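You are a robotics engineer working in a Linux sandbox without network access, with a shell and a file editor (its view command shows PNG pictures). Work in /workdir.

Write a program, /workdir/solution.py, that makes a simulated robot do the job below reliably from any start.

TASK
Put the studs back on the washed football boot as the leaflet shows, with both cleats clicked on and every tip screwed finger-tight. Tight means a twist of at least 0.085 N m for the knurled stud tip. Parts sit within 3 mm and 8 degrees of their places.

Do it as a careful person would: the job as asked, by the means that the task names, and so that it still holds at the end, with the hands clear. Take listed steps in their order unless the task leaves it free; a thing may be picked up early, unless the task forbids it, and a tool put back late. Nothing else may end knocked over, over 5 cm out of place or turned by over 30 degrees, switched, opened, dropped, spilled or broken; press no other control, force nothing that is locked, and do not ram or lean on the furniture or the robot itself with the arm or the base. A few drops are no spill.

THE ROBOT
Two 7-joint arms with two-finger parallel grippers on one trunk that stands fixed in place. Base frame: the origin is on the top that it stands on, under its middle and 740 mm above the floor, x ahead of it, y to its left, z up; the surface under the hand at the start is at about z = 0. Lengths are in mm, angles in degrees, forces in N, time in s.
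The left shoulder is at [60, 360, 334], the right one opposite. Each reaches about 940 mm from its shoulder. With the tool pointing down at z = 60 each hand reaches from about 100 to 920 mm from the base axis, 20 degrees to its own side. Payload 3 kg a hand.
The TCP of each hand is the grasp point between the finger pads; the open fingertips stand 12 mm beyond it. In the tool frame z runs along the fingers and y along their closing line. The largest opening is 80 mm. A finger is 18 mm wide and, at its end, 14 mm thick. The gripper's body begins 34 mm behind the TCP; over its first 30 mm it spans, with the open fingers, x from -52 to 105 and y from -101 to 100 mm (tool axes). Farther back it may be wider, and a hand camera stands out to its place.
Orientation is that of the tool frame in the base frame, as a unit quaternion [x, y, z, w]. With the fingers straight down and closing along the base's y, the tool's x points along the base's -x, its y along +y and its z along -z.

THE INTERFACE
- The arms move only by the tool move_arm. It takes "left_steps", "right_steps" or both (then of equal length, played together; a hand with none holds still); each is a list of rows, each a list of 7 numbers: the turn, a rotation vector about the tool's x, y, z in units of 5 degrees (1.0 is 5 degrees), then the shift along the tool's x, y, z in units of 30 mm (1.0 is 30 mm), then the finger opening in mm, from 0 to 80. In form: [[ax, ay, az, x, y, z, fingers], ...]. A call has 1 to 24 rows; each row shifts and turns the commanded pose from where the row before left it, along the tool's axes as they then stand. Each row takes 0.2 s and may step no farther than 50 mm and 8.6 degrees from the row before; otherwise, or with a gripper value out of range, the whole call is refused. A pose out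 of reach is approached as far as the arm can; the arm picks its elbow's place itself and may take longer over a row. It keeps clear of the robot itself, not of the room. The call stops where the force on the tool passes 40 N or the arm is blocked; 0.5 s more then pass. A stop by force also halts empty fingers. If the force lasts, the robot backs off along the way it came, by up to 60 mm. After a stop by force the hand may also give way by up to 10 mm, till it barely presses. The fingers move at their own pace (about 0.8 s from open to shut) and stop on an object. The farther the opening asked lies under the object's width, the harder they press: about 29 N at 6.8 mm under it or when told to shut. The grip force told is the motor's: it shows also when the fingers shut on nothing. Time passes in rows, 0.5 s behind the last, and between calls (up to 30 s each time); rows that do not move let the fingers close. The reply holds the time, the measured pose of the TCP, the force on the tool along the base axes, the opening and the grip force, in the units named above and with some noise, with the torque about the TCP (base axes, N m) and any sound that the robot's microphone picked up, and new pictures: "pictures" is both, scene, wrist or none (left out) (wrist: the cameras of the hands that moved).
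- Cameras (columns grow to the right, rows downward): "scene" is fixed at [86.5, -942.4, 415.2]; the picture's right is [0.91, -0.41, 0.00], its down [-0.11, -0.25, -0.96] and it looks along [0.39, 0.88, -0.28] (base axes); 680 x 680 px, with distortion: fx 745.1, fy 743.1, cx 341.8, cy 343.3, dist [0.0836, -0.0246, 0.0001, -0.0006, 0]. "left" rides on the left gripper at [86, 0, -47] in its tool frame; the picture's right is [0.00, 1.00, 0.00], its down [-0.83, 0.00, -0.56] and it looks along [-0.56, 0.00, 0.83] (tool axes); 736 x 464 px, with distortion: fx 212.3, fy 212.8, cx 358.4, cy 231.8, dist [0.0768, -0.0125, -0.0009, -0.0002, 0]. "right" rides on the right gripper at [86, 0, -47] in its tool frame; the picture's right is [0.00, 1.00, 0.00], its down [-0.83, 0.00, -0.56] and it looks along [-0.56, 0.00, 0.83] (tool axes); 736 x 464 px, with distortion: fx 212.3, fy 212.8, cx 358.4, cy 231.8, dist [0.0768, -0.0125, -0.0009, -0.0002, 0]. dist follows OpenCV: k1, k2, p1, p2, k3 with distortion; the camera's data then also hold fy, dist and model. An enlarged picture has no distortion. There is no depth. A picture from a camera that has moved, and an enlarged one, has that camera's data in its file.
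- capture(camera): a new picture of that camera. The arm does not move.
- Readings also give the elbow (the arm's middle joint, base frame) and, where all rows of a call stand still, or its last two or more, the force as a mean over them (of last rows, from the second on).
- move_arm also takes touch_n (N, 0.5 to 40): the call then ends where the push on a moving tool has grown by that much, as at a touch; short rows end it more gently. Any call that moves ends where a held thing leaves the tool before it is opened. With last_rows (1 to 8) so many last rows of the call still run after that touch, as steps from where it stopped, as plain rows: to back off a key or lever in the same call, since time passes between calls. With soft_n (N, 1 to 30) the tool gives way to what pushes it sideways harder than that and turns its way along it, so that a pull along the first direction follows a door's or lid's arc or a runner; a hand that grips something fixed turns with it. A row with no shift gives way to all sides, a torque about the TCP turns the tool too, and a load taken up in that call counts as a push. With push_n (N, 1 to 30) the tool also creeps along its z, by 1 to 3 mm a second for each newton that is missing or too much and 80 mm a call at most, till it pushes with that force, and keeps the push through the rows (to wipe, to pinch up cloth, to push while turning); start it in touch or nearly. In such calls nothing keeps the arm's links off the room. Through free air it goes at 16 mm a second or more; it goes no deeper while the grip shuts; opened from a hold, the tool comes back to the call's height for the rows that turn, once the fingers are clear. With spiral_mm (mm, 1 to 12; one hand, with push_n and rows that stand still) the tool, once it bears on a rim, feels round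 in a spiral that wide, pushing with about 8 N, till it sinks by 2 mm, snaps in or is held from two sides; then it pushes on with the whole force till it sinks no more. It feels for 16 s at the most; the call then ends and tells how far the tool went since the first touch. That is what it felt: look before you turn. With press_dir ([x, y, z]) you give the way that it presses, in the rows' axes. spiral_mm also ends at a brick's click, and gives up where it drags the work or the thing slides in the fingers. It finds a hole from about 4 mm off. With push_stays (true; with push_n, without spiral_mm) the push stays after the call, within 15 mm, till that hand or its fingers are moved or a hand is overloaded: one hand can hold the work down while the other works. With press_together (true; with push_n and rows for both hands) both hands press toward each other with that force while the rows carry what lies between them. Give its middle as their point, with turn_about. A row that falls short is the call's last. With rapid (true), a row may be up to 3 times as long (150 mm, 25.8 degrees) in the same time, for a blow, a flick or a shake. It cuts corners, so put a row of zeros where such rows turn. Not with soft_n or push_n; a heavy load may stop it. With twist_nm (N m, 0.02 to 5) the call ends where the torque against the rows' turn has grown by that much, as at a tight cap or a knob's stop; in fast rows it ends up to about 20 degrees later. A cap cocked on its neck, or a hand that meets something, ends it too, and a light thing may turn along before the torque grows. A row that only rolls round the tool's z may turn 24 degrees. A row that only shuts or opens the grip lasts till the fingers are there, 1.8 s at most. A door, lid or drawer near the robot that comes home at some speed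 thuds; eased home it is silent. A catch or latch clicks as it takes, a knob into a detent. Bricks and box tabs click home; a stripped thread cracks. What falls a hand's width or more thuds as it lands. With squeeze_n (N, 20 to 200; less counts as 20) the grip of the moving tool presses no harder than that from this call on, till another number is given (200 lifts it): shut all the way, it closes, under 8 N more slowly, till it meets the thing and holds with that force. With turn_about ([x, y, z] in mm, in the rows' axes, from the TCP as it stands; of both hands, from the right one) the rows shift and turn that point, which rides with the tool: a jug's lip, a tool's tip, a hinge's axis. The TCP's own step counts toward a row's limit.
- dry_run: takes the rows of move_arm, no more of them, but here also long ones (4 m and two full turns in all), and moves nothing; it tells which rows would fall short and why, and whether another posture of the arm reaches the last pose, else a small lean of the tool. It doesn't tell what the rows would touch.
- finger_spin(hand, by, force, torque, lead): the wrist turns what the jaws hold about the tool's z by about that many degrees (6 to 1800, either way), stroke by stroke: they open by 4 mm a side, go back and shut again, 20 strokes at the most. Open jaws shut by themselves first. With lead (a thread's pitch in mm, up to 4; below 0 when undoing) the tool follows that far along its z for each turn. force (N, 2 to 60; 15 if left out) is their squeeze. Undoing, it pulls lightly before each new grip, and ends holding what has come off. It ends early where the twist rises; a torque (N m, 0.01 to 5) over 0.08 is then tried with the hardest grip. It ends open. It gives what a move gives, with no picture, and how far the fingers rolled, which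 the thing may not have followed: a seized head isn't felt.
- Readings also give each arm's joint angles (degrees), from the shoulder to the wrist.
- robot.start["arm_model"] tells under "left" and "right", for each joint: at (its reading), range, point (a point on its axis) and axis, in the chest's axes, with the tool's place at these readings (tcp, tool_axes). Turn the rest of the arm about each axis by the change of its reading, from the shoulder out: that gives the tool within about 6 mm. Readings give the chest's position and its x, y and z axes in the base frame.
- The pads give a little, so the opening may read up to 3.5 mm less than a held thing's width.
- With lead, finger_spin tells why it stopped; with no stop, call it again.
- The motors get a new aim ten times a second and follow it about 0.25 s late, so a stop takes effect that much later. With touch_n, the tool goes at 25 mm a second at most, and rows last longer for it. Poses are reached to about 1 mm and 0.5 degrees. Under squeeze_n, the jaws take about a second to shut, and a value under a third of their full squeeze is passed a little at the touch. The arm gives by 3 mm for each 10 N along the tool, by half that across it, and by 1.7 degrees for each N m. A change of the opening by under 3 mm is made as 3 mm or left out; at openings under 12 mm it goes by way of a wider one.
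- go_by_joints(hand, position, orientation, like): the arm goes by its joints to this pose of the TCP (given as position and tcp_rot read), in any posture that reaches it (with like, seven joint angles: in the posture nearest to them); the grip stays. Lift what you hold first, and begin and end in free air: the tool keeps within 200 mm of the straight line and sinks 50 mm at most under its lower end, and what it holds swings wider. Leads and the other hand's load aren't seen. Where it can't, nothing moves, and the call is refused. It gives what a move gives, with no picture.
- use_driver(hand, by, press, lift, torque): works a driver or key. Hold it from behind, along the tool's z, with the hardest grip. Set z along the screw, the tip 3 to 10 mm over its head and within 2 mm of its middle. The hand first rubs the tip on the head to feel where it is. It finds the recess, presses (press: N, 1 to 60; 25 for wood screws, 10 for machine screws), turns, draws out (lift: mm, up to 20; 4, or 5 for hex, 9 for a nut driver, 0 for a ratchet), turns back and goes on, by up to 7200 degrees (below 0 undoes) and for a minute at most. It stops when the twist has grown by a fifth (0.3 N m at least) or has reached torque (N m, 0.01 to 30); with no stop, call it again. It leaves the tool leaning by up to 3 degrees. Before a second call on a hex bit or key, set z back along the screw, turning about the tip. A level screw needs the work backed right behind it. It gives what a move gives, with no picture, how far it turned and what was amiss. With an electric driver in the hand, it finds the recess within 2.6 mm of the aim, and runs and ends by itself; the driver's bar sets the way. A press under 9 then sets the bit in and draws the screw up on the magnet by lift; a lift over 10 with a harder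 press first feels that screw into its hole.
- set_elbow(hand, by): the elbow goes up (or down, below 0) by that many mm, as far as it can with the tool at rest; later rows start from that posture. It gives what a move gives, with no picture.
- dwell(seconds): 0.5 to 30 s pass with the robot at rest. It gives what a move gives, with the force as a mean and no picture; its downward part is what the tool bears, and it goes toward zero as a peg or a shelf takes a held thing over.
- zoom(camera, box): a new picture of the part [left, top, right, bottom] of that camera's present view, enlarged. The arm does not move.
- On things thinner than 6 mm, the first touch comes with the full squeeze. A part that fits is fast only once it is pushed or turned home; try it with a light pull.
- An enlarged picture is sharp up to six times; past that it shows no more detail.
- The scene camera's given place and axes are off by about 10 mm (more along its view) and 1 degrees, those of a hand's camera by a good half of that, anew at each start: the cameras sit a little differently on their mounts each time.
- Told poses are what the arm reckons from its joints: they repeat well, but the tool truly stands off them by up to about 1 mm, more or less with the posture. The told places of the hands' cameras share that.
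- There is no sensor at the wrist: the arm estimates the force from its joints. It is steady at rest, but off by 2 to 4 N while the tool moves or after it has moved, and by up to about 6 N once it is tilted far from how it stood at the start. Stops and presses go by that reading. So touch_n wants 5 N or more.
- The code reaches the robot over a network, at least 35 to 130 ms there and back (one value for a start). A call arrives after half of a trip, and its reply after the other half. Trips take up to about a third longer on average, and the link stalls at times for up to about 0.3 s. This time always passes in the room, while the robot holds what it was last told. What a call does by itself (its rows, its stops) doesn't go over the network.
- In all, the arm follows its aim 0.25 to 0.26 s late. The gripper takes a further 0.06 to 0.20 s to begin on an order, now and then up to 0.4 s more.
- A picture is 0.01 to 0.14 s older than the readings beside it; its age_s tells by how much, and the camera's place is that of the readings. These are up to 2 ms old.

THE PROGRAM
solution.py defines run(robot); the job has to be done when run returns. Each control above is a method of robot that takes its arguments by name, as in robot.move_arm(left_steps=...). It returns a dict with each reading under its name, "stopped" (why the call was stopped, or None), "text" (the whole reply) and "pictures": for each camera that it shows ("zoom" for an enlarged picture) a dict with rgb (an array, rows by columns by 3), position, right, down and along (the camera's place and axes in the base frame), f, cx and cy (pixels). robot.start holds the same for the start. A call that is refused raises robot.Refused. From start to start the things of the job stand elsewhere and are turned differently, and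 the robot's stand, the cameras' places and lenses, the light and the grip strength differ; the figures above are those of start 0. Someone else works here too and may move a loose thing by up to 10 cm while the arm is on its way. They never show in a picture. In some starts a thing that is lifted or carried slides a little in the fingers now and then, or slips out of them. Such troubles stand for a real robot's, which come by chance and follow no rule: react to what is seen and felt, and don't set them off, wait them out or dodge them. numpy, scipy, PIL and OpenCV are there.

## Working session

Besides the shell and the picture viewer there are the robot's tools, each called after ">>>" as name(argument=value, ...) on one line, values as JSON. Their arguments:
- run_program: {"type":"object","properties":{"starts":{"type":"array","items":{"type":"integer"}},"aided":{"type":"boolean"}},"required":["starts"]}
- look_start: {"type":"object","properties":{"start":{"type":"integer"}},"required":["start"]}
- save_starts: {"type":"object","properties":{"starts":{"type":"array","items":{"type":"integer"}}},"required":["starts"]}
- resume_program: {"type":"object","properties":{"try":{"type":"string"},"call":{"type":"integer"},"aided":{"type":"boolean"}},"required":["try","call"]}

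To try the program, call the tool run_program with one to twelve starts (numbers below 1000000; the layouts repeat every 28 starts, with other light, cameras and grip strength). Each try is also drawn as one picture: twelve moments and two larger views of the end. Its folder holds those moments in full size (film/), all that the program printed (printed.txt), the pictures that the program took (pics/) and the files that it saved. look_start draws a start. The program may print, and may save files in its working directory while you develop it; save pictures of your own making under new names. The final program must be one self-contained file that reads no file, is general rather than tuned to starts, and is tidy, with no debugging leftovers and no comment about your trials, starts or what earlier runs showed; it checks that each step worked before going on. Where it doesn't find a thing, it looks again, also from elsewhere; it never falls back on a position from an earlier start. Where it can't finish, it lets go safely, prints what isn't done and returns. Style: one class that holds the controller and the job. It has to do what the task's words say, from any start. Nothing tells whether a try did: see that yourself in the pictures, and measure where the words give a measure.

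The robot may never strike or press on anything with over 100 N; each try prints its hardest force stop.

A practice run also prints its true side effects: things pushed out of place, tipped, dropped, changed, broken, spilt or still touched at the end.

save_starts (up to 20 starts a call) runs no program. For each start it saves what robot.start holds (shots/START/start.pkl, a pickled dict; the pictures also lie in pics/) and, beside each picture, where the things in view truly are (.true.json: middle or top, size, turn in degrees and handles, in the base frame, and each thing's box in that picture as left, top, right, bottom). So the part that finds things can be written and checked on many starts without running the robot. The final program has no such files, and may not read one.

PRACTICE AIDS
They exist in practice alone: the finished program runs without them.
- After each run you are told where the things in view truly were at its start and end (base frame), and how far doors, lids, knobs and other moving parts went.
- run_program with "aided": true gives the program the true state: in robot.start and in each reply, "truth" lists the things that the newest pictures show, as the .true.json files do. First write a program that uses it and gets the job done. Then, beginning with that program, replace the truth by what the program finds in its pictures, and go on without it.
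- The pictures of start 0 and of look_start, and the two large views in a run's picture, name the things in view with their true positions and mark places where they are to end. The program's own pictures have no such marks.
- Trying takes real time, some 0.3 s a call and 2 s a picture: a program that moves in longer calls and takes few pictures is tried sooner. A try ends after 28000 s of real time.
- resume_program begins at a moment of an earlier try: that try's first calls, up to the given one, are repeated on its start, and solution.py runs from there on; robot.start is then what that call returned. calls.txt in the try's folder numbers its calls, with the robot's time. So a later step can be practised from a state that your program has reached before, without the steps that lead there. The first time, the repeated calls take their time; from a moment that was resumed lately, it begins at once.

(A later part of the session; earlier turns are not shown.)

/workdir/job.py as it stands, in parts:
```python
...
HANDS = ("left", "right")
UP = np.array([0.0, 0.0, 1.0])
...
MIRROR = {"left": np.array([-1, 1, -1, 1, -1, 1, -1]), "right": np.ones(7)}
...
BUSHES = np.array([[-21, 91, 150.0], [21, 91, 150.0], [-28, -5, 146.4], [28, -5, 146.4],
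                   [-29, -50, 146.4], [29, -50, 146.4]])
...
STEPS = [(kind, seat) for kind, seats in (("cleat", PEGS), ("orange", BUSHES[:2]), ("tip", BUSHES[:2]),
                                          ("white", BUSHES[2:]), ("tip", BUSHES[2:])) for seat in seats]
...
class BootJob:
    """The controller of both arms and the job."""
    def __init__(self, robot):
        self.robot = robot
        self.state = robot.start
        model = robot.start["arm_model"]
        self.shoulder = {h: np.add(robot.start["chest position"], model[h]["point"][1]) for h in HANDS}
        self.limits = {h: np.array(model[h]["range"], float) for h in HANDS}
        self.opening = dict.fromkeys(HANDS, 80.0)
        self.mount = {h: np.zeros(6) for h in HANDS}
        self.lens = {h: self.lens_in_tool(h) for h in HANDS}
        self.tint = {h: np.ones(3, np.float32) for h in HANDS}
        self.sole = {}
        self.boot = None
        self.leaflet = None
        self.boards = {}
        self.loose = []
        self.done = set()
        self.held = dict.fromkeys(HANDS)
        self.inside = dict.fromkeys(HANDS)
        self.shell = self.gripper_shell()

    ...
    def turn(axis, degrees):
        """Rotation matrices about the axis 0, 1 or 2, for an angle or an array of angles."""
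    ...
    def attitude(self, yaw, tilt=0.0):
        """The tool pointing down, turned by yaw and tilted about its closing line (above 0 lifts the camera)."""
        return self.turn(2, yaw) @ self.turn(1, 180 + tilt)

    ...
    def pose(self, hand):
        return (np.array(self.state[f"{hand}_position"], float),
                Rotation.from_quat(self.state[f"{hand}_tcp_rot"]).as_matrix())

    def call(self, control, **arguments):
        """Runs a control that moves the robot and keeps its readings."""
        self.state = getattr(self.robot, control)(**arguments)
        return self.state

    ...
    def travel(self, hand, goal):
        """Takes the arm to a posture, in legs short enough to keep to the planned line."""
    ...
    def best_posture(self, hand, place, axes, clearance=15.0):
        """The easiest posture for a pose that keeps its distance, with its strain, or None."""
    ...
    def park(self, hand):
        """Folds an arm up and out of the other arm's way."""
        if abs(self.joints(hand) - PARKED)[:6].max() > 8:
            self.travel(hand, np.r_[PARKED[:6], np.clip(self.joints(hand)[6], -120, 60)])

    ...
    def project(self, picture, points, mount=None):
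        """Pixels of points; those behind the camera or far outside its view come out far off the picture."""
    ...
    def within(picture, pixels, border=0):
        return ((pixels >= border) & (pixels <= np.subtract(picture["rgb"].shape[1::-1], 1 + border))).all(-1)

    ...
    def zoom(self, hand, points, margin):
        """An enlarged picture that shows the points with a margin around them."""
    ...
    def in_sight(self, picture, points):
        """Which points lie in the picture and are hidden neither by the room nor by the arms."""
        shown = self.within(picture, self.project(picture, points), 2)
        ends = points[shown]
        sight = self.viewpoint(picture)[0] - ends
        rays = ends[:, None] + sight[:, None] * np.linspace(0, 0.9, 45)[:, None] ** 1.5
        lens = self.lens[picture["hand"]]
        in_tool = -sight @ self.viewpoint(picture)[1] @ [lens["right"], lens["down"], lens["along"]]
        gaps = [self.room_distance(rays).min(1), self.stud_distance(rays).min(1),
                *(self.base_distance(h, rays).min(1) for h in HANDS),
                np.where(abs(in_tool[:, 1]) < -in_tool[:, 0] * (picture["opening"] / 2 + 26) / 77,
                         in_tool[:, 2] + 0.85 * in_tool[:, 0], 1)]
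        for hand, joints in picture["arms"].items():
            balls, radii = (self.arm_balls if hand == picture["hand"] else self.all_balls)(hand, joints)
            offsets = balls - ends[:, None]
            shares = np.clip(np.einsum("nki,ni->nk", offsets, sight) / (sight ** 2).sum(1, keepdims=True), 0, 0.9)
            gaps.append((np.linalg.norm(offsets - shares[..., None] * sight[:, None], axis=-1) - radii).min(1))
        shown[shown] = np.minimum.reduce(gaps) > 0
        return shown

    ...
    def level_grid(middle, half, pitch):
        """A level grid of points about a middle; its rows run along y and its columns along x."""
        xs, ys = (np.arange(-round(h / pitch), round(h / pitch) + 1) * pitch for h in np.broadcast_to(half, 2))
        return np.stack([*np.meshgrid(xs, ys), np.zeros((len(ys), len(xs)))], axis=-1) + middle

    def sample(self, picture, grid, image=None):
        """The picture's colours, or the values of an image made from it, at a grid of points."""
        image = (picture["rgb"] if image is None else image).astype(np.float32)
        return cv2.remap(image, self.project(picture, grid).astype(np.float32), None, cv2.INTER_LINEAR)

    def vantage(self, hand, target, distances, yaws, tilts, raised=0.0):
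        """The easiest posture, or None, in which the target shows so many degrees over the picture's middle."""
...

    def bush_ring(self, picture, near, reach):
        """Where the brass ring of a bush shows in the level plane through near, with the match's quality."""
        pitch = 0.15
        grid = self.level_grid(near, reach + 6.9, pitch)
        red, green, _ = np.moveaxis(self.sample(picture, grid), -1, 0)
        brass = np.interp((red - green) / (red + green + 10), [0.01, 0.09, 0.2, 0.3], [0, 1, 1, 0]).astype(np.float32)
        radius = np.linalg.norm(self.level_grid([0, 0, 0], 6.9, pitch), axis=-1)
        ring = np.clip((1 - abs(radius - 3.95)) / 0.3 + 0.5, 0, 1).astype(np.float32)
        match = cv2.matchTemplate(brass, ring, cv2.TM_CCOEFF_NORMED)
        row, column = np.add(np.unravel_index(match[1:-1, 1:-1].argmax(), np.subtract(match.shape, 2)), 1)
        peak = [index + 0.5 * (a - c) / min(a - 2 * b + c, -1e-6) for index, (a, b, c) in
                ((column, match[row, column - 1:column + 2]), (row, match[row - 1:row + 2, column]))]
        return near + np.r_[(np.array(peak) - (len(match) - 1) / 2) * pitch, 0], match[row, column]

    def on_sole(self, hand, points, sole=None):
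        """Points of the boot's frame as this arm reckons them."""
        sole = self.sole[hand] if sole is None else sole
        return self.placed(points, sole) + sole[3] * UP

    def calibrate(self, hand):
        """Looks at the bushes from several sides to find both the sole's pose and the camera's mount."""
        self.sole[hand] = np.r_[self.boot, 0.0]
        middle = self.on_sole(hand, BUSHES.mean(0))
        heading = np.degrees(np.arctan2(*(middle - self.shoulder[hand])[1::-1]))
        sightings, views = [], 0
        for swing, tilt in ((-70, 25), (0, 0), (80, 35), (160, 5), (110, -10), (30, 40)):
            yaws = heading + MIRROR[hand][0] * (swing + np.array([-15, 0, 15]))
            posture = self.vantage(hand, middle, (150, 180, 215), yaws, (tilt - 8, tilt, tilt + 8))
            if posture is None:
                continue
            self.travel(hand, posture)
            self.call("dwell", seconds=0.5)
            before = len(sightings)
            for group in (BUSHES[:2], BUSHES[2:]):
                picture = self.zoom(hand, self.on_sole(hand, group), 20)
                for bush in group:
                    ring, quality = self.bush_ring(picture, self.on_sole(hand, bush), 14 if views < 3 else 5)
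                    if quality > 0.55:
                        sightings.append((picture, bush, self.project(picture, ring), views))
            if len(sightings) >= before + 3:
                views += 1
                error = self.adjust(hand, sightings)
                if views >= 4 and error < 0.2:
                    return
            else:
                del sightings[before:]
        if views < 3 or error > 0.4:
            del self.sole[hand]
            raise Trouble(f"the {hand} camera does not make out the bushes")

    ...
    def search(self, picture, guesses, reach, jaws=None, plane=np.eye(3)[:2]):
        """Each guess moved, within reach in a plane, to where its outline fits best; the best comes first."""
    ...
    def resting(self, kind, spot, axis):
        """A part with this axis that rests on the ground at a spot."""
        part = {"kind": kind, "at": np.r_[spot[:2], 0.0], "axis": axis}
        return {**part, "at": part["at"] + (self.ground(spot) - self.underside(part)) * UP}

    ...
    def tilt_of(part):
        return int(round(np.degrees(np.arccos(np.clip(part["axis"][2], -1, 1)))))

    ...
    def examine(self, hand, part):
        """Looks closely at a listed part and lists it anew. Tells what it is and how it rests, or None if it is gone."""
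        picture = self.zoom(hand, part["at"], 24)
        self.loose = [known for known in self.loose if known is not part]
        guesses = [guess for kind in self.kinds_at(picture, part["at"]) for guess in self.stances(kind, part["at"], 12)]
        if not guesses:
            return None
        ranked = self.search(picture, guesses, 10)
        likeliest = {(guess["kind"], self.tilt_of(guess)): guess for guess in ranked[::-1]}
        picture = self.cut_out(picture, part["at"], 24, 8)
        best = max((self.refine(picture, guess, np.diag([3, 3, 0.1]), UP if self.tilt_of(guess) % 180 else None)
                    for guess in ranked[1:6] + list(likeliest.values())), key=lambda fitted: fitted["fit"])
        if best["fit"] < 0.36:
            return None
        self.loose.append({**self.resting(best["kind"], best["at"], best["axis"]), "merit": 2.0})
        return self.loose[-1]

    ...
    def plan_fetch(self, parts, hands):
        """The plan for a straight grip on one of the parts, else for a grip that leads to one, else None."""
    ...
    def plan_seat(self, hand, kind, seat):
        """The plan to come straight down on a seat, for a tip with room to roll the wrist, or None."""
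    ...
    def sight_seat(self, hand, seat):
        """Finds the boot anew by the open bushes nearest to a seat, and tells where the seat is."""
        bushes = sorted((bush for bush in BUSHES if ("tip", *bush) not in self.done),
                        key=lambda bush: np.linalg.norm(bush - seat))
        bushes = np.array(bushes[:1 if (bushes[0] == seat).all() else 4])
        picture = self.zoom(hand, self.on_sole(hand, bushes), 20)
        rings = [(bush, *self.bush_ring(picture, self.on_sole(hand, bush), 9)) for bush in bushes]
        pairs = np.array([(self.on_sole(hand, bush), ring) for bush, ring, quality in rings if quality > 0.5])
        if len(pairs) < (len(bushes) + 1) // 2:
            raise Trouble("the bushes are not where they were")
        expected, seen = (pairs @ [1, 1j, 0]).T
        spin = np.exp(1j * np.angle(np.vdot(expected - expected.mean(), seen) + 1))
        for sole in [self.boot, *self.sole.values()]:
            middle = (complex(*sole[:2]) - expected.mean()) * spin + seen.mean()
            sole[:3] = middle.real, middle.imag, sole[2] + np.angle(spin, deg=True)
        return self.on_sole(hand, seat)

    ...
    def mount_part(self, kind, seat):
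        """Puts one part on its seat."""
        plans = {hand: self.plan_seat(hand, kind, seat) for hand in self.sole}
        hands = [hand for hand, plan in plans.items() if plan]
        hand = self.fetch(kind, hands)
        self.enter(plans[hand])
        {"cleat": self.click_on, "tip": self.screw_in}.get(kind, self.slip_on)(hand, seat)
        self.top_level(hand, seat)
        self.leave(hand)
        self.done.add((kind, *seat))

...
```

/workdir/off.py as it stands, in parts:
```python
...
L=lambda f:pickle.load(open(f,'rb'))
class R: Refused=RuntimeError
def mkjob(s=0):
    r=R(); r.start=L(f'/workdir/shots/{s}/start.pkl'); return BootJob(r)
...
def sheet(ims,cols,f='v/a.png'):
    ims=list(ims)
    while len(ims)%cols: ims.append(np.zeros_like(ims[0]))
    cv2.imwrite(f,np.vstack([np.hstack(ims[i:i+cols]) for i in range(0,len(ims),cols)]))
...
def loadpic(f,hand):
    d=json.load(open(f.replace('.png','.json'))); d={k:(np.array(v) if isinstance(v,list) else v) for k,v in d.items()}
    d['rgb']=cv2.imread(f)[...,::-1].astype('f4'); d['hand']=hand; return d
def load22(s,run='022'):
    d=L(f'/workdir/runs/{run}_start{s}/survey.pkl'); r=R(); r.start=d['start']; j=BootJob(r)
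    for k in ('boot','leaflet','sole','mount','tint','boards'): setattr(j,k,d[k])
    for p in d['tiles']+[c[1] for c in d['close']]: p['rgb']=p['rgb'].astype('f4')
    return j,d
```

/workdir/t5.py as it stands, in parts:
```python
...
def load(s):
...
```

View /workdir/v/a.png

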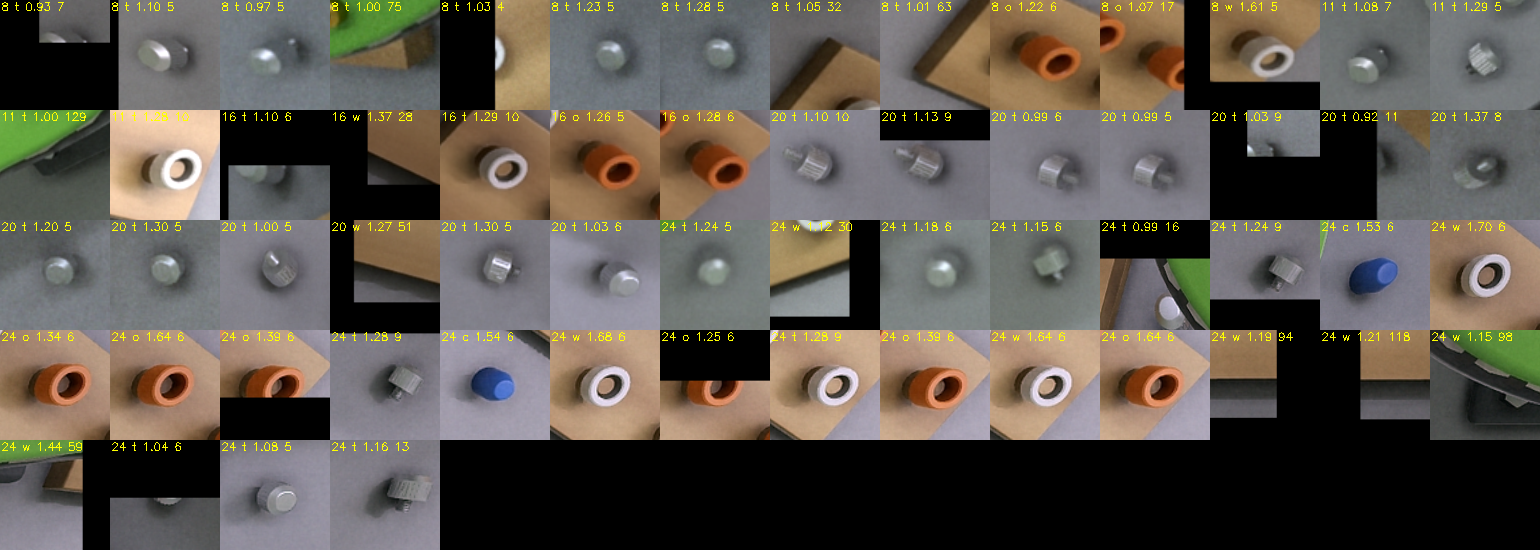

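```bash
cd /workdir && python - <<'EOF'
s=open('job.py').read()
s=s.replace("shown = self.within(picture, self.project(picture, points), 2)","shown = self.within(picture, self.project(picture, points), 16)")
s=s.replace("return cv2.remap(image, self.project(picture, grid).astype(np.float32), None, cv2.INTER_LINEAR)","""pixels = self.project(picture, grid).astype(np.float32)
        return cv2.remap(image, pixels, None, cv2.INTER_LINEAR, borderMode=cv2.BORDER_REPLICATE)""")
a=s.index('        for swing, tilt in ((-70, 25)'); b=s.index('            before = len(sightings)')
s=s[:a]+'''        for distance, swing, tilt in ((0, 0, 0), (150, -70, 25), (150, 0, 0), (150, 80, 35), (330, 160, 20), (150, 160, 5),
                                      (150, 110, -10), (150, 30, 40)):
            if distance:
                yaws = heading + MIRROR[hand][0] * (swing + np.array([-15, 0, 15]))
                posture = self.vantage(hand, middle, distance + np.array([0, 30, 65]), yaws, (tilt - 8, tilt, tilt + 8))
                if posture is None:
                    continue
                self.travel(hand, posture)
                self.call("dwell", seconds=0.5)
'''+s[b:]
s=s.replace("14 if views < 3 else 5","14 if views < 4 else 5").replace("if views >= 4 and error < 0.2","if views >= 5 and error < 0.2").replace("if views < 3 or error > 0.4","if views < 4 or error > 0.4")
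s=s.replace("ranked = self.search(picture, guesses, 10)","ranked = self.search(picture, guesses, 12)")
open('job.py','w').write(s)
EOF
cat > t16.py <<'EOF'
from off import *
j=mkjob(0); ims=[]
for f,k in (('014_start0/r4',[0,1]),('014_start0/orange_done',[0,1])):
    p=L(f'runs/{f}.pkl'); h=p['hand']; j.mount[h]=p['mount']; j.sole[h]=p.get('sole',np.array([288.86, -50.15, -.04, -.22]))
    for i in k:
        n=j.on_sole(h,BUSHES[i]); g=j.level_grid(n,12,.1); im=j.sample(p,g); r,gr,b=np.moveaxis(im,-1,0)
        x=(r-gr)/(r+gr+10)
        for q in (im[...,::-1]*1.8, np.dstack([np.interp(x,[.01,.09,.2,.3],[0,255,255,0])]*3), np.dstack([x*500+100]*3), np.dstack([np.log((gr+5)/(b+5))*150]*3)):
            ims.append(np.clip(q,0,255).astype('uint8'))
sheet(ims,4)
EOF
python t16.py
```

```text
(no output)
```

View /workdir/v/a.png

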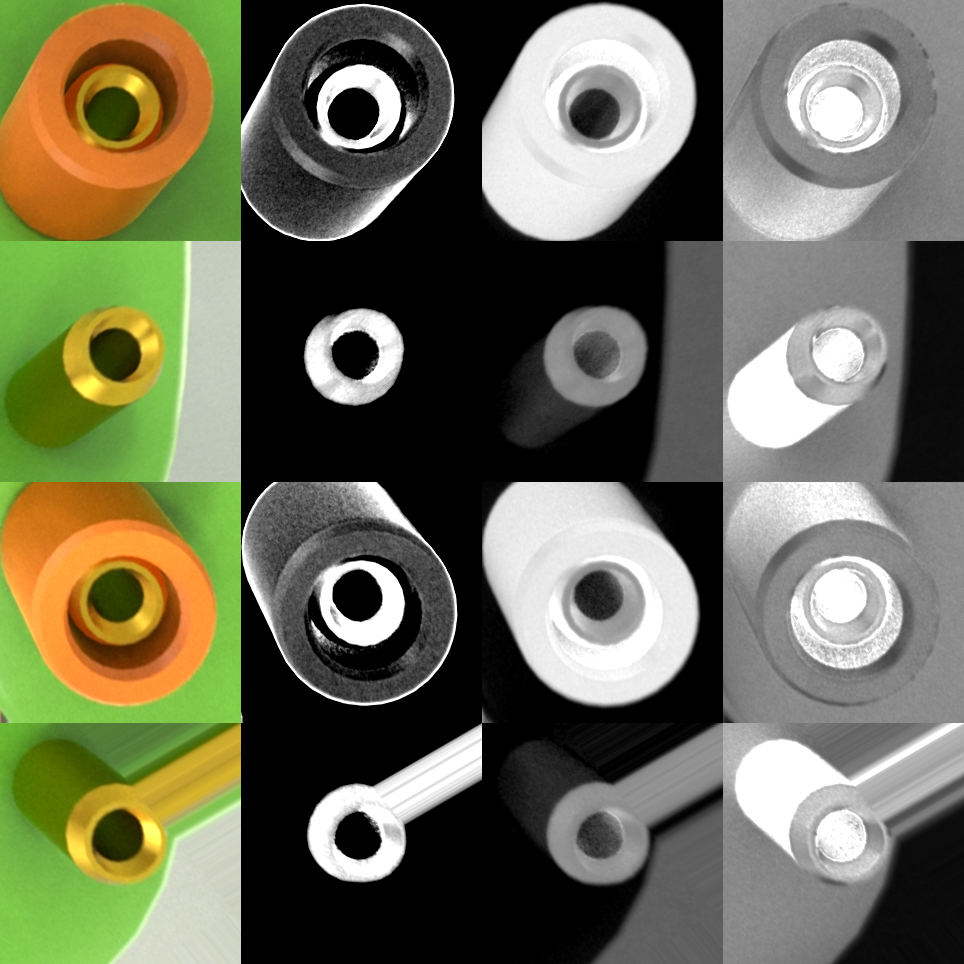

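```bash
cd /workdir && python - <<'EOF'
s=open('job.py').read()
a=s.index('    def bush_ring('); b=s.index('        row, column = np.add(')
s=s[:a]+'''    def bush_ring(self, picture, near, reach):
        """Where the hole in a bush's brass ring shows in the level plane through near, with the match's quality."""
        pitch = 0.15
        red, green, _ = np.moveaxis(self.sample(picture, self.level_grid(near, reach + 4.5, pitch)), -1, 0)
        brass = np.clip(((red - green) / (red + green + 10) - 0.02) / 0.08, 0, 1)
        radius = np.linalg.norm(self.level_grid([0, 0, 0], 4.5, pitch), axis=-1)
        ring, hole = np.interp(radius, [2.3, 2.8, 3.5, 4.2], [0, 1, 1, 0]), np.interp(radius, [2.1, 2.6], [1, 0])
        match = cv2.matchTemplate(brass, (ring / ring.sum() - hole / hole.sum()).astype(np.float32), cv2.TM_CCORR)
'''+s[b:]
open('job.py','w').write(s)
EOF
cat > t16.py <<'EOF'
from off import *
import sys; sys.path.insert(0,'v'); import job_ctx3 as old
j=mkjob(0); o=old.BootJob(j.robot); o.mount=j.mount
for f,k in (('014_start0/r4',[0,1]),('014_start0/orange_done',[0]),('014_start0/r3',[0,1]),('012_start0/r1',[2,3,4,5]),('012_start0/r2',[2,3,4,5])):
    p=L(f'runs/{f}.pkl'); h=p['hand']; j.mount[h]=p['mount']; j.sole[h]=p.get('sole',np.array([288.86, -50.15, -.04, -.22]))
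    for i in k:
        n=j.on_sole(h,BUSHES[i]); r,q=j.bush_ring(p,n,9); r2,q2=o.bush_ring(p,n,9); print(f,i,(r-n).round(2),round(q,2),(r2-r).round(2),round(q2,2))
for s in (8,11,16,20,24):
    j,d=load22(s); o.mount=j.mount; out=[]
    for f in sorted(glob.glob(f'runs/022_start{s}/pics/*zoom*.png'))[:16]:
        h='right' if len(out)<24 else 'left'
        best=None
        for h in HANDS:
            p=loadpic(f,h); p['rgb']/=j.tint[h]; p.setdefault('f',p.get('fx')); R=[]
            for b in BUSHES:
                n=j.on_sole(h,b)
                if j.within(p,j.project(p,n),30):
                    r,q=j.bush_ring(p,n,14); r2,q2=o.bush_ring(p,n,14); R.append((np.linalg.norm(r-n),q,np.linalg.norm(r2-r),q2))
            if R and (best is None or np.median(R,axis=0)[0]<np.median(best,axis=0)[0]): best=R
        out+=best or []
    print(s,len(out),'\n',np.percentile(out,[0,10,50,90,100],axis=0).T)
EOF
python t16.py
```

```text
014_start0/r4 0 [-0.8  -0.67  0.  ] 0.91 [-6.1   6.67  0.  ] 0.38
014_start0/r4 1 [-0.68 -0.65  0.  ] 0.78 [-0.07  0.09  0.  ] 0.86
014_start0/orange_done 0 [-0.39 -0.71  0.  ] 0.94 [-5.94 -6.99  0.  ] 0.38
014_start0/r3 0 [0.03 0.68 0.  ] 0.89 [-0.03 -0.15  0.  ] 0.89
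014_start0/r3 1 [-0.1   0.66  0.  ] 0.68 [ 0.14 -0.2   0.  ] 0.78
012_start0/r1 2 [0.69 0.51 0.  ] 0.76 [-0.08 -0.18  0.  ] 0.9
012_start0/r1 3 [0.9  0.43 0.  ] 0.77 [-0.07 -0.13  0.  ] 0.86
012_start0/r1 4 [0.53 0.12 0.  ] 0.78 [-0.11 -0.01  0.  ] 0.85
012_start0/r1 5 [0.65 0.14 0.  ] 0.74 [-0.19 -0.02  0.  ] 0.87
012_start0/r2 2 [ 0.53 -0.76  0.  ] 0.75 [-0.13 -0.18  0.  ] 0.89
012_start0/r2 3 [ 0.64 -0.76  0.  ] 0.77 [-0.1  -0.15  0.  ] 0.89
012_start0/r2 4 [ 0.43 -1.1   0.  ] 0.8 [-0.13  0.    0.  ] 0.83
012_start0/r2 5 [ 0.4  -1.02  0.  ] 0.76 [-0.2  0.   0. ] 0.87
8 48 
 [[0.06 0.17 0.29 0.43 0.73]
 [0.47 0.66 0.8  0.92 0.94]
 [0.04 0.1  0.24 0.41 0.48]
 [0.74 0.8  0.85 0.89 0.9 ]]
11 48 
 [[0.01 0.07 0.22 0.53 1.  ]
 [0.62 0.74 0.84 0.91 0.92]
 [0.06 0.09 0.21 0.38 0.47]
 [0.76 0.81 0.86 0.89 0.9 ]]
16 48 
 [[0.03 0.11 0.3  0.45 0.7 ]
 [0.5  0.74 0.85 0.93 0.95]
 [0.05 0.11 0.24 0.37 0.51]
 [0.76 0.81 0.86 0.9  0.91]]
20 48 
 [[0.01 0.09 0.24 0.42 0.68]
 [0.48 0.74 0.84 0.91 0.93]
 [0.01 0.08 0.2  0.41 0.46]
 [0.7  0.79 0.86 0.89 0.89]]
24 48 
 [[0.04 0.07 0.28 0.58 1.24]
 [0.38 0.61 0.85 0.92 0.94]
 [0.01 0.08 0.2  0.33 0.47]
 [0.72 0.77 0.85 0.9  0.91]]
```

```bash
cd /workdir && python - <<'EOF'
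s=open('job.py').read()
a=s.index('    def bush_ring('); b=s.index('        row, column = np.add(')
s=s[:a]+'''    def bush_ring(self, picture, near, reach, collared=False):
        """Where a bush's brass ring shows in the level plane through near, with the match's quality.

        Inside a collar the ring's outer edge takes on the collar's colour, so there its hole is matched.
        """
        pitch = 0.15
        red, green, _ = np.moveaxis(self.sample(picture, self.level_grid(near, reach + 6.9, pitch)), -1, 0)
        brass = np.clip(((red - green) / (red + green + 10) - 0.01) / 0.08, 0, 1)
        radius = np.linalg.norm(self.level_grid([0, 0, 0], 6.9, pitch), axis=-1)
        if collared:
            ring, hole = np.interp(radius, [2.3, 2.8, 3.5, 4.2], [0, 1, 1, 0]), np.interp(radius, [2.1, 2.6], [1, 0])
            match = cv2.matchTemplate(brass, np.float32(ring / ring.sum() - hole / hole.sum()), cv2.TM_CCORR)
        else:
            ring = np.interp(radius, [2.8, 3.1, 4.8, 5.1], [0, 1, 1, 0])
            match = cv2.matchTemplate(brass, np.float32(ring), cv2.TM_CCOEFF_NORMED)
'''+s[b:]
s=s.replace('''self.bush_ring(picture, self.on_sole(hand, bush), 9)) for bush in bushes]''','''self.bush_ring(picture, self.on_sole(hand, bush), 9, tuple(bush) in self.done)) for bush in bushes]''')
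s=s.replace('''(bush for bush in BUSHES if ("tip", *bush) not in self.done)''','''(bush for bush in BUSHES if self.done.get(tuple(bush)) != "tip")''')
s=s.replace("self.done.add((kind, *seat))","self.done[tuple(seat)] = kind").replace("self.done = set()","self.done = {}")
open('job.py','w').write(s)
EOF
cat > dbg.py <<'EOF'

# ---- development only ----
import pickle, time, traceback, functools
np.set_printoptions(suppress=True, precision=1, linewidth=200)
def short(v):
    if isinstance(v, dict):
        if 'door' in v: return f"<{v['hand'][0]} y{v.get('yaw', 0):.0f} t{v.get('tilt', 0)} c{v['cost']:.1f} {short(v['part']) if 'part' in v else ''}>"
        if 'kind' in v: return f"({v['kind']} {v['at']} {np.round(v['axis'], 2).tolist() if abs(v['axis'][2]) < .9995 else ''} {v.get('fit', v.get('merit', 0)):.2f})"
        if 'clock' in v: return str(v['stopped'])
        return str({k: short(x) for k, x in v.items()})
    if isinstance(v, (float, np.floating)): return f'{v:.1f}'
    if isinstance(v, (list, tuple)): return ' '.join(map(short, v))
    return str(v)
LOG = open('log.txt', 'w', buffering=1)
class Dev(BootJob):
    depth = 0
    def log(self, *a): print(f"{self.state['clock']:.0f}", ' ' * self.depth, *a, file=LOG)
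    def call(self, control, **kw):
        r = super().call(control, **kw); self.ncall = getattr(self, 'ncall', 0) + 1
        heard = [l for l in r['text'].split('\n') if l.startswith('heard')]
        if heard or r['stopped'] and 'as much as was asked' not in r['stopped'] or control == 'finger_spin' or 'spiral_mm' in kw:
            self.log('!', control, heard, str(r['stopped'])[:110], r.get('fingers rolled', ''), [l[:200] for l in r['text'].split('\n') if 'spiral_mm' in kw and not l.startswith(('left', 'right', 'chest', 'clock', 'truth'))])
        return r
    def photograph(self, hand, box=None):
        p = super().photograph(hand, box); self.last = p; return p
    def keep(self, name, **kw):
        self.nkeep = getattr(self, 'nkeep', 0) + 1
        pickle.dump({**self.last, 'rgb': self.last['rgb'].astype('f2'), **kw}, open(f'k{self.nkeep:03d}_{name}.pkl', 'wb'))
    def snapshot(self):
        return {k: getattr(self, k) for k in ('opening', 'mount', 'lens', 'tint', 'sole', 'boot', 'leaflet', 'boards', 'loose', 'done', 'held', 'inside')}
def traced(name, extra=None):
    def method(self, *a, **kw):
        self.depth += 1; t0 = time.process_time()
        try: r = getattr(BootJob, name)(self, *a, **kw)
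        except Exception as e:
            self.depth -= 1; self.log(name, 'RAISED', repr(e)[:150]); raise
        self.depth -= 1; dt = time.process_time() - t0
        self.log(name, short([x for x in a if not isinstance(x, dict)])[:60], '->', short(r), extra(self, a, r) if extra else '', f'cpu{dt:.0f}' if dt > 5 else '')
        return r
    setattr(Dev, name, method)
def hs(j, a, r):
    h = a[0]; return f"p{np.array(j.state[h + '_position'])} F{np.array(j.state[h + '_ft_force'])} w{j.state[h + '_width']} g{j.state[h + '_grasp_force']}"
def kept(name):
    def f(j, a, r):
        j.keep(name, result=r, args=a, mount=j.mount, pose=j.pose(a[0]), width=j.state[a[0] + '_width'], boards=j.boards, sole=j.sole); return f"k{j.nkeep} w{j.state[a[0] + '_width']}"
    return f
traced('get_bearings', lambda j, a, r: f"mount{np.round(j.mount[a[0]], 2).tolist()} sole{j.sole[a[0]]} leaf{j.leaflet}")
traced('survey', lambda j, a, r: f"{short(j.boards)} " + ' '.join(f"{p['kind'][0]}{p['at'][:2].round().astype(int)}{p['merit']:.1f}" for p in j.loose))
for n in ('choose', 'put_aside', 'recover', 'top_level'): traced(n)
for n in ('examine', 'check_grip', 'sight_seat'): traced(n, kept(n))
for n in ('offer', 'press', 'screw_in'): traced(n, hs)
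def snap(j, a, r):
    pickle.dump(j.snapshot(), open(f"s{sum(1 + (k == 'tip') for k in j.done.values()):02d}.pkl", 'wb')); return f"DONE boot{j.boot}"
traced('mount_part', snap)
def run(robot):
    j = Dev(robot)
    try: j.run()
    except Exception: traceback.print_exc(limit=-3)
    print('clock', j.state['clock'], 'done', sum(1 + (k == 'tip') for k in j.done.values()))
EOF
cat > mk.sh <<'EOF'
#!/bin/bash
cat job.py dbg.py $1 > solution.py
EOF
./mk.sh
cat > t17.py <<'EOF'
from off import *
KIND=lambda n:'tip' if 'tip' in n else 'cleat' if 'cleat' in n else n.split()[0]
for s in (8,20):
    j,d=load22(s); j.loose=[]
    for t in d['truth']:
        if t['size'][0]<30: j.loose.append({**j.resting(KIND(t['name']),np.array(t['centre'],float),j.turn(2,t['yaw'])@j.turn(1,t['tilt'])@UP),'merit':1})
    t0=time.time(); print(s,j.boot,[''.join(h[0] for h in HANDS if j.plan_seat(h,k,seat)) for k,seat in STEPS[:6]],round(time.time()-t0,1))
    for p in j.loose:
        if p['kind'] in('tip','cleat'):
          for hands in (['left'],['right']):
            t0=time.time(); g=j.plan_fetch([p],hands); print(p['kind'],p['at'].round(),j.tilt_of(p),hands,g and (g['hand'],round(g['yaw']),g['tilt'],round(g['cost'],1),g['held']['at'].round(1)),round(time.time()-t0,1))
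EOF
python t17.py
```

```text
8 [290.01   0.52  -0.11] ['lr', 'lr', 'lr', 'lr', 'lr', 'lr'] 3.6
cleat [473. 186.   7.] 0 ['left'] ('left', 180, 14, np.float64(1.4), array([-4.8,  0. ,  6.6])) 1.2
cleat [473. 186.   7.] 0 ['right'] ('left', 180, 14, np.float64(1.4), array([-4.8,  0. ,  6.6])) 1.2
cleat [314. 150.   7.] 0 ['left'] None 2.9
cleat [314. 150.   7.] 0 ['right'] None 2.9
tip [ 382. -354.    8.] 0 ['left'] ('left', 0, 0, np.float64(0.1), array([ 0. ,  0. , 10.8])) 0.4
tip [ 382. -354.    8.] 0 ['right'] ('right', 0, 0, np.float64(0.7), array([ 0. ,  0. , 10.8])) 0.4
tip [216.  20.   8.] 0 ['left'] None 3.3
tip [216.  20.   8.] 0 ['right'] None 3.3
tip [ 421. -144.    8.] 0 ['left'] ('left', 180, 0, np.float64(0.9), array([ 0. ,  0. , 10.8])) 0.3
tip [ 421. -144.    8.] 0 ['right'] ('right', 180, 0, np.float64(0.9), array([ 0. ,  0. , 10.8])) 0.3
tip [ 189. -134.    7.] 90 ['left'] None 0.2
tip [ 189. -134.    7.] 90 ['right'] None 0.2
tip [ 418. -189.    8.] 0 ['left'] ('left', 285, 0, np.float64(0.7), array([ 0. ,  0. , 10.8])) 0.4
tip [ 418. -189.    8.] 0 ['right'] ('right', 0, 0, np.float64(0.5), array([ 0. ,  0. , 10.8])) 0.4
tip [392. -82.   8.] 0 ['left'] ('left', 165, -14, np.float64(0.9), array([ 5.9, -0. , 10. ])) 4.1
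tip [392. -82.   8.] 0 ['right'] ('left', 165, -14, np.float64(0.9), array([ 5.9, -0. , 10. ])) 4.0
20 [291.18   0.61  -0.05] ['lr', 'lr', 'lr', 'lr', 'lr', 'lr'] 3.1
cleat [418.   4.   7.] 0 ['left'] ('left', 180, 0, np.float64(0.9), array([0. , 0. , 6.5])) 0.2
cleat [418.   4.   7.] 0 ['right'] ('right', 180, 0, np.float64(0.9), array([0. , 0. , 6.5])) 0.2
tip [ 411. -225.    7.] 90 ['left'] ('right', 4, 36, np.float64(0.9), array([-1.3,  0. ,  9.4])) 4.1
tip [ 411. -225.    7.] 90 ['right'] ('right', 4, 36, np.float64(0.9), array([-1.3,  0. ,  9.4])) 4.1
tip [ 415. -177.    8.] 0 ['left'] ('left', 0, 0, np.float64(0.8), array([ 0. ,  0. , 10.8])) 0.4
tip [ 415. -177.    8.] 0 ['right'] ('right', 105, 0, np.float64(0.6), array([ 0. ,  0. , 10.8])) 0.3
tip [423.  79.   8.] 0 ['left'] ('left', 180, 0, np.float64(0.7), array([ 0. ,  0. , 10.8])) 0.2
tip [423.  79.   8.] 0 ['right'] ('right', 180, 0, np.float64(0.7), array([ 0. ,  0. , 10.8])) 0.2
cleat [222. 369.   7.] 0 ['left'] ('right', 135, -26, np.float64(1.4), array([ 4.2, -0. ,  6.9])) 2.2
cleat [222. 369.   7.] 0 ['right'] ('right', 135, -26, np.float64(1.4), array([ 4.2, -0. ,  6.9])) 2.2
tip [ 196. -160.    8.] 0 ['left'] ('left', 15, 0, np.float64(1.2), array([ 0. ,  0. , 10.8])) 0.2
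tip [ 196. -160.    8.] 0 ['right'] ('left', 15, 0, np.float64(1.2), array([ 0. ,  0. , 10.8])) 3.6
tip [ 330. -326.    9.] 135 ['left'] ('right', -103, 44, np.float64(2.4), array([-4. ,  0. ,  8.5])) 61.8
tip [ 330. -326.    9.] 135 ['right'] ('right', -103, 44, np.float64(2.4), array([-4. ,  0. ,  8.5])) 61.1
tip [ 255. -364.    8.] 0 ['left'] ('left', 225, -14, np.float64(0.8), array([ 5.9, -0. , 10. ])) 4.9
tip [ 255. -364.    8.] 0 ['right'] ('left', 225, -14, np.float64(0.8), array([ 5.9, -0. , 10. ])) 4.8
```

```bash
cd /workdir && cat t2.py | head -12; cat > lay.py <<'EOF'
from off import *
KIND=lambda n:'tip' if 'tip' in n else 'cleat' if 'cleat' in n else n.split()[0]
def truth(s):
    T={}
    for f in glob.glob(f'shots/{s}/pics/*.true.json'):
        x=json.load(open(f)); x=x if isinstance(x,list) else x.get('things',x)
        for t in x: T[(t['name'],tuple(t['centre']))]=t
    return list(T.values())
if __name__=='__main__':
    for s in range(28):
        T=truth(s); print(s,sum(t['size'][0]<30 for t in T),[(t['name'][:14],t['centre'][:2],t['yaw']) for t in T if t['size'][0]>=30])
EOF
python lay.py | cut -c1-200; python - <<'EOF'
import sys; sys.path.insert(0,'/workdir')
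from off import *
j,d=load22(8); print(j.boards,j.leaflet,[ (t['name'],t['centre'],t['yaw'],t['size']) for t in d['truth'] if t['size'][0]>30 or t['tilt']])
EOF
```

```text
from off import *
import json
def leaf(s):
    for f in glob.glob(f'shots/{s}/pics/*.true.json'):
        for t in json.load(open(f))['things']:
            if 'leaflet' in t['name']:
                yaw=t['yaw']+90; return np.array([t['centre'][0]-96.5*np.cos(np.radians(yaw)),t['centre'][1]-96.5*np.sin(np.radians(yaw)),yaw])
if __name__=='__main__':
  ims=[]
  for s in (12,13,17,19):
    j=mkjob(s); pic={**j.state['pictures']['right'],'hand':'right'}
    u,v=np.meshgrid(np.arange(-230,230,1.),np.arange(320,-20,-1.))
0 14 [('boot leaflet', [644.0, -278.0], -85.0)]
1 13 [('boot leaflet', [532.0, -119.0], -74.0), ('football boot', [240.0, 50.0], -90.0)]
2 13 [('boot leaflet', [513.0, -442.0], -89.0), ('peg board', [353.0, 208.0], -110.0)]
3 14 [('boot leaflet', [627.0, -247.0], -94.0), ('football boot', [290.0, -50.0], -90.0)]
4 14 [('boot leaflet', [595.0, -166.0], -94.0), ('football boot', [290.0, 50.0], -90.0)]
5 13 [('boot leaflet', [589.0, -287.0], -91.0)]
6 14 [('football boot', [240.0, -200.0], -90.0), ('peg board', [383.0, -8.0], -89.0)]
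7 10 [('boot leaflet', [583.0, -150.0], -88.0)]
8 14 [('boot leaflet', [637.0, -238.0], -90.0), ('football boot', [290.0, 0.0], -90.0)]
9 14 [('football boot', [290.0, 50.0], -90.0)]
10 14 [('boot leaflet', [528.0, -95.0], -86.0), ('football boot', [290.0, 150.0], -90.0)]
11 14 [('boot leaflet', [542.0, -401.0], -96.0), ('football boot', [290.0, -50.0], -90.0)]
12 14 [('football boot', [240.0, 100.0], -90.0), ('boot leaflet', [587.0, -119.0], -93.0)]
13 10 [('boot leaflet', [577.0, -222.0], -84.0), ('football boot', [290.0, -50.0], -90.0), ('drilled block', [354.0, -288.0], -72.0)]
14 13 [('boot leaflet', [566.0, -318.0], -89.0), ('drilled block', [355.0, -335.0], -80.0), ('football boot', [290.0, -150.0], -90.0)]
15 12 [('football boot', [290.0, -50.0], -90.0), ('boot leaflet', [653.0, -259.0], -89.0)]
16 14 [('boot leaflet', [624.0, -182.0], -86.0), ('football boot', [290.0, 50.0], -90.0)]
17 13 [('boot leaflet', [620.0, -238.0], -103.0), ('football boot', [290.0, -50.0], -90.0), ('drilled block', [353.0, -342.0], -111.0)]
18 14 [('boot leaflet', [581.0, -274.0], -82.0), ('football boot', [290.0, -50.0], -90.0)]
19 14 [('football boot', [290.0, 50.0], -90.0), ('boot leaflet', [542.0, -258.0], -79.0)]
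20 6 [('boot leaflet', [637.0, -238.0], -89.0), ('football boot', [290.0, 0.0], -90.0), ('drilled block', [304.0, -209.0], -80.0)]
21 9 [('boot leaflet', [541.0, -180.0], -86.0), ('peg board', [407.0, 332.0], -88.0), ('football boot', [290.0, 150.0], -90.0)]
22 12 [('boot leaflet', [629.0, -248.0], -99.0), ('football boot', [290.0, -50.0], -90.0)]
23 10 [('boot leaflet', [514.0, -338.0], -96.0), ('football boot', [240.0, -100.0], -90.0)]
24 14 [('boot leaflet', [510.0, -399.0], -83.0), ('peg board', [303.0, 197.0], -96.0)]
25 10 [('boot leaflet', [511.0, -423.0], -92.0)]
26 14 [('boot leaflet', [511.0, -215.0], -97.0), ('football boot', [190.0, 0.0], -90.0)]
27 14 [('boot leaflet', [593.0, -263.0], -96.0), ('football boot', [290.0, -50.0], -90.0)]
{'peg board': array([415.98, 228.46,  90.4 ]), 'block': array([ 275.27, -205.97,   58.48])} [ 536.23 -235.82    1.99] [('knurled stud tip', [189.0, -134.0, 7.0], -83.0, [14.0, 14.0, 16.0]), ('boot leaflet', [637.0, -238.0, 133.0], -90.0, [420.0, 193.0, 265.0]), ('football boot', [290.0, 0.0, 96.0], -90.0, [258.0, 95.0, 110.0]), ('drilled block', [276.0, -206.0, 9.0], -121.0, [150.0, 100.0, 18.0]), ('peg board', [415.0, 230.0, 10.0], -89.0, [200.0, 100.0, 20.0])]
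```

```bash
cd /workdir && python - <<'EOF'
s=open('dbg.py').read()
s=s.replace('''        p = super().photograph(hand, box); self.last = p; return p''','''        p = super().photograph(hand, box); self.last = p; return p
    def tiles(self, spot):
        r = super().tiles(spot)
        if r and 'truth' in self.robot.start:
            self.T = getattr(self, 'T', {})
            for t in self.robot.start['truth'] + self.robot.capture(camera=r[0]['hand'])['truth']: self.T[t['name'], tuple(t['centre'])] = t
        return r
    def choose(self, kind, hands):
        if not self.done and not hasattr(self, 'first'):
            self.first = 1; pickle.dump({**self.snapshot(), 'truth': list(getattr(self, 'T', {}).values())}, open('s00.pkl', 'wb'))
        return super().choose(kind, hands)''')
s=s.replace("for n in ('choose', 'put_aside'","for n in ('plan_fetch', 'put_aside'")
open('dbg.py','w').write(s)
EOF
cat > exp6.py <<'EOF'
_run=run
def run(robot):
    j = Dev(robot); j.boot=np.array([290.,-50,0]); j.leaflet=np.array([548,-286,5.])
    j.park('left')
    j.travel('right', j.best_posture('right', np.array([450.,-40,420]), j.attitude(90))[0])
    P,A=j.pose('right'); c=P+A@[-42,0,-62]
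    for yaw,tilt in ((90,-45),(70,-30),(100,-60)):
        ax=j.attitude(yaw+180,tilt); q=j.best_posture('left', c-ax@(j.lens['left']['position']+300*j.lens['left']['along']), ax)
        if q is None: print('none'); continue
        try: j.travel('left',q[0])
        except Trouble as t: print(t); continue
        j.call('dwell',seconds=.5); j.zoom('left',c,110); j.keep('box',pose=j.pose('right'))
EOF
./mk.sh exp6.py; python - <<'EOF'
import sys; sys.path.insert(0,'/workdir')
from off import *
j=mkjob(0); j.boot=np.array([290.,-50,0]); j.leaflet=np.array([548,-286,5.])
P=np.array([450.,-40,420]); A=j.attitude(90); print(A); c=P+A@[-42,0,-62]
for yaw in (-90,90):
  for tilt in (-60,-45,-30,45,60,90,110):
    ax=j.attitude(yaw,tilt); p=c-ax@(j.lens['left']['position']+300*j.lens['left']['along']); q=j.best_posture('left',p,ax); print(yaw,tilt,p,(ax@j.lens['left']['along']),q and q[1])
EOF
```

```text
[[-0. -1.  0.]
 [-1.  0.  0.]
 [-0.  0. -1.]]
-90 -60 [449.69 217.28 511.28] [-0.   -1.    0.07] 0.5522173001016346
-90 -45 [449.69 202.36 566.  ] [-0.   -0.98 -0.19] 0.3118042470431778
-90 -30 [449.69 173.79 615.  ] [-0.   -0.9  -0.44] 0.13925738586765601
-90 45 [449.69 -82.   682.36] [-0.    0.19 -0.98] None
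-90 60 [ 449.69 -131.    653.79] [-0.    0.44 -0.9 ] None
-90 90 [ 449.69 -199.07  564.28] [-0.    0.83 -0.56] None
-90 110 [ 449.69 -215.09  490.54] [-0.    0.97 -0.24] None
90 -60 [ 450.31 -213.28  511.28] [0.   1.   0.07] None
90 -45 [ 450.31 -198.36  566.  ] [ 0.    0.98 -0.19] None
90 -30 [ 450.31 -169.79  615.  ] [ 0.    0.9  -0.44] None
90 45 [450.31  86.   682.36] [ 0.   -0.19 -0.98] 1.3328975321211916
90 60 [450.31 135.   653.79] [ 0.   -0.44 -0.9 ] 0.9319640985518398
90 90 [450.31 203.07 564.28] [ 0.   -0.83 -0.56] 0.9569544440440407
90 110 [450.31 219.09 490.54] [ 0.   -0.97 -0.24] 1.6656136982690444
```

>>> run_program(starts=[0])

```text
start 0: the program ran to its end; ended at 18 s after 13 calls; force stops 0; side effects: none; picture: runs/023_start0/film.png
truly, at the start (base frame, mm): orange stud collar middle [228.0, 296.0, 21.0], turned -89.0 degrees; orange stud collar middle [229.0, 246.0, 21.0], turned -89.0 degrees; white stud collar middle [230.0, 197.0, 20.0], turned -89.0 degrees; white stud collar middle [231.0, 147.0, 20.0], turned -89.0 degrees; white stud collar middle [278.0, 298.0, 20.0], turned -89.0 degrees; white stud collar middle [279.0, 248.0, 20.0], turned -89.0 degrees; blue cleat middle [423.0, 10.0, 7.0], turned -38.0 degrees; blue cleat middle [212.0, 94.0, 7.0], turned 157.0 degrees; knurled stud tip middle [442.0, -40.0, 8.0], turned 111.0 degrees; knurled stud tip middle [209.0, -88.0, 8.0], turned 74.0 degrees; knurled stud tip middle [293.0, -284.0, 8.0], turned -156.0 degrees; knurled stud tip middle [364.0, 63.0, 8.0], turned -22.0 degrees; knurled stud tip middle [230.0, -172.0, 8.0], turned 124.0 degrees; knurled stud tip middle [250.0, -392.0, 8.0], turned 78.0 degrees; boot leaflet middle [644.0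, -278.0, 133.0], turned -85.0 degrees
truly, at the end (base frame, mm): orange stud collar middle [228.0, 296.0, 21.0], turned -89.0 degrees; orange stud collar middle [229.0, 246.0, 21.0], turned -89.0 degrees; white stud collar middle [230.0, 197.0, 20.0], turned -89.0 degrees; white stud collar middle [231.0, 147.0, 20.0], turned -89.0 degrees; white stud collar middle [278.0, 298.0, 20.0], turned -89.0 degrees; white stud collar middle [279.0, 248.0, 20.0], turned -89.0 degrees; blue cleat middle [423.0, 10.0, 7.0], turned -38.0 degrees; blue cleat middle [212.0, 94.0, 7.0], turned 157.0 degrees; knurled stud tip middle [442.0, -40.0, 8.0], turned 111.0 degrees; knurled stud tip middle [209.0, -88.0, 8.0], turned 74.0 degrees; knurled stud tip middle [293.0, -284.0, 8.0], turned -156.0 degrees; knurled stud tip middle [364.0, 63.0, 8.0], turned -22.0 degrees; knurled stud tip middle [230.0, -172.0, 8.0], turned 124.0 degrees; knurled stud tip middle [250.0, -392.0, 8.0], turned 78.0 degrees; football boot middle [290.0, -50.0, 96.0], turned -90.0 degrees
```

```bash
cd /workdir && cat > t18.py <<'EOF'
from off import *
j=mkjob(0); j.mount['left']=np.array([-8.68, 2.22, 5.08, .22, -.09, .37]); ims=[]
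for f in sorted(glob.glob('runs/023_start0/k*.pkl')):
    p=L(f); p['rgb']=p['rgb'].astype('f4'); P,A=p['pose']
    y,z=np.meshgrid(np.arange(-120,120,.5),np.arange(-170,20,.5))
    g=np.stack([np.full_like(y,-52),y,z],-1)@A.T+P
    im=np.clip(j.sample(p,g)[...,::-1]*1.5,0,255).astype('uint8').copy()
    for v in range(-100,101,20): cv2.line(im,((v+120)*2,0),((v+120)*2,380),(0,255,255) if v else (0,0,255),1)
    for v in (-160,-120,-80,-40,0): cv2.line(im,(0,(v+170)*2),(480,(v+170)*2),(0,255,255),1)
    ims.append(im)
sheet(ims,3)
EOF
python t18.py
```

```text
(no output)
```

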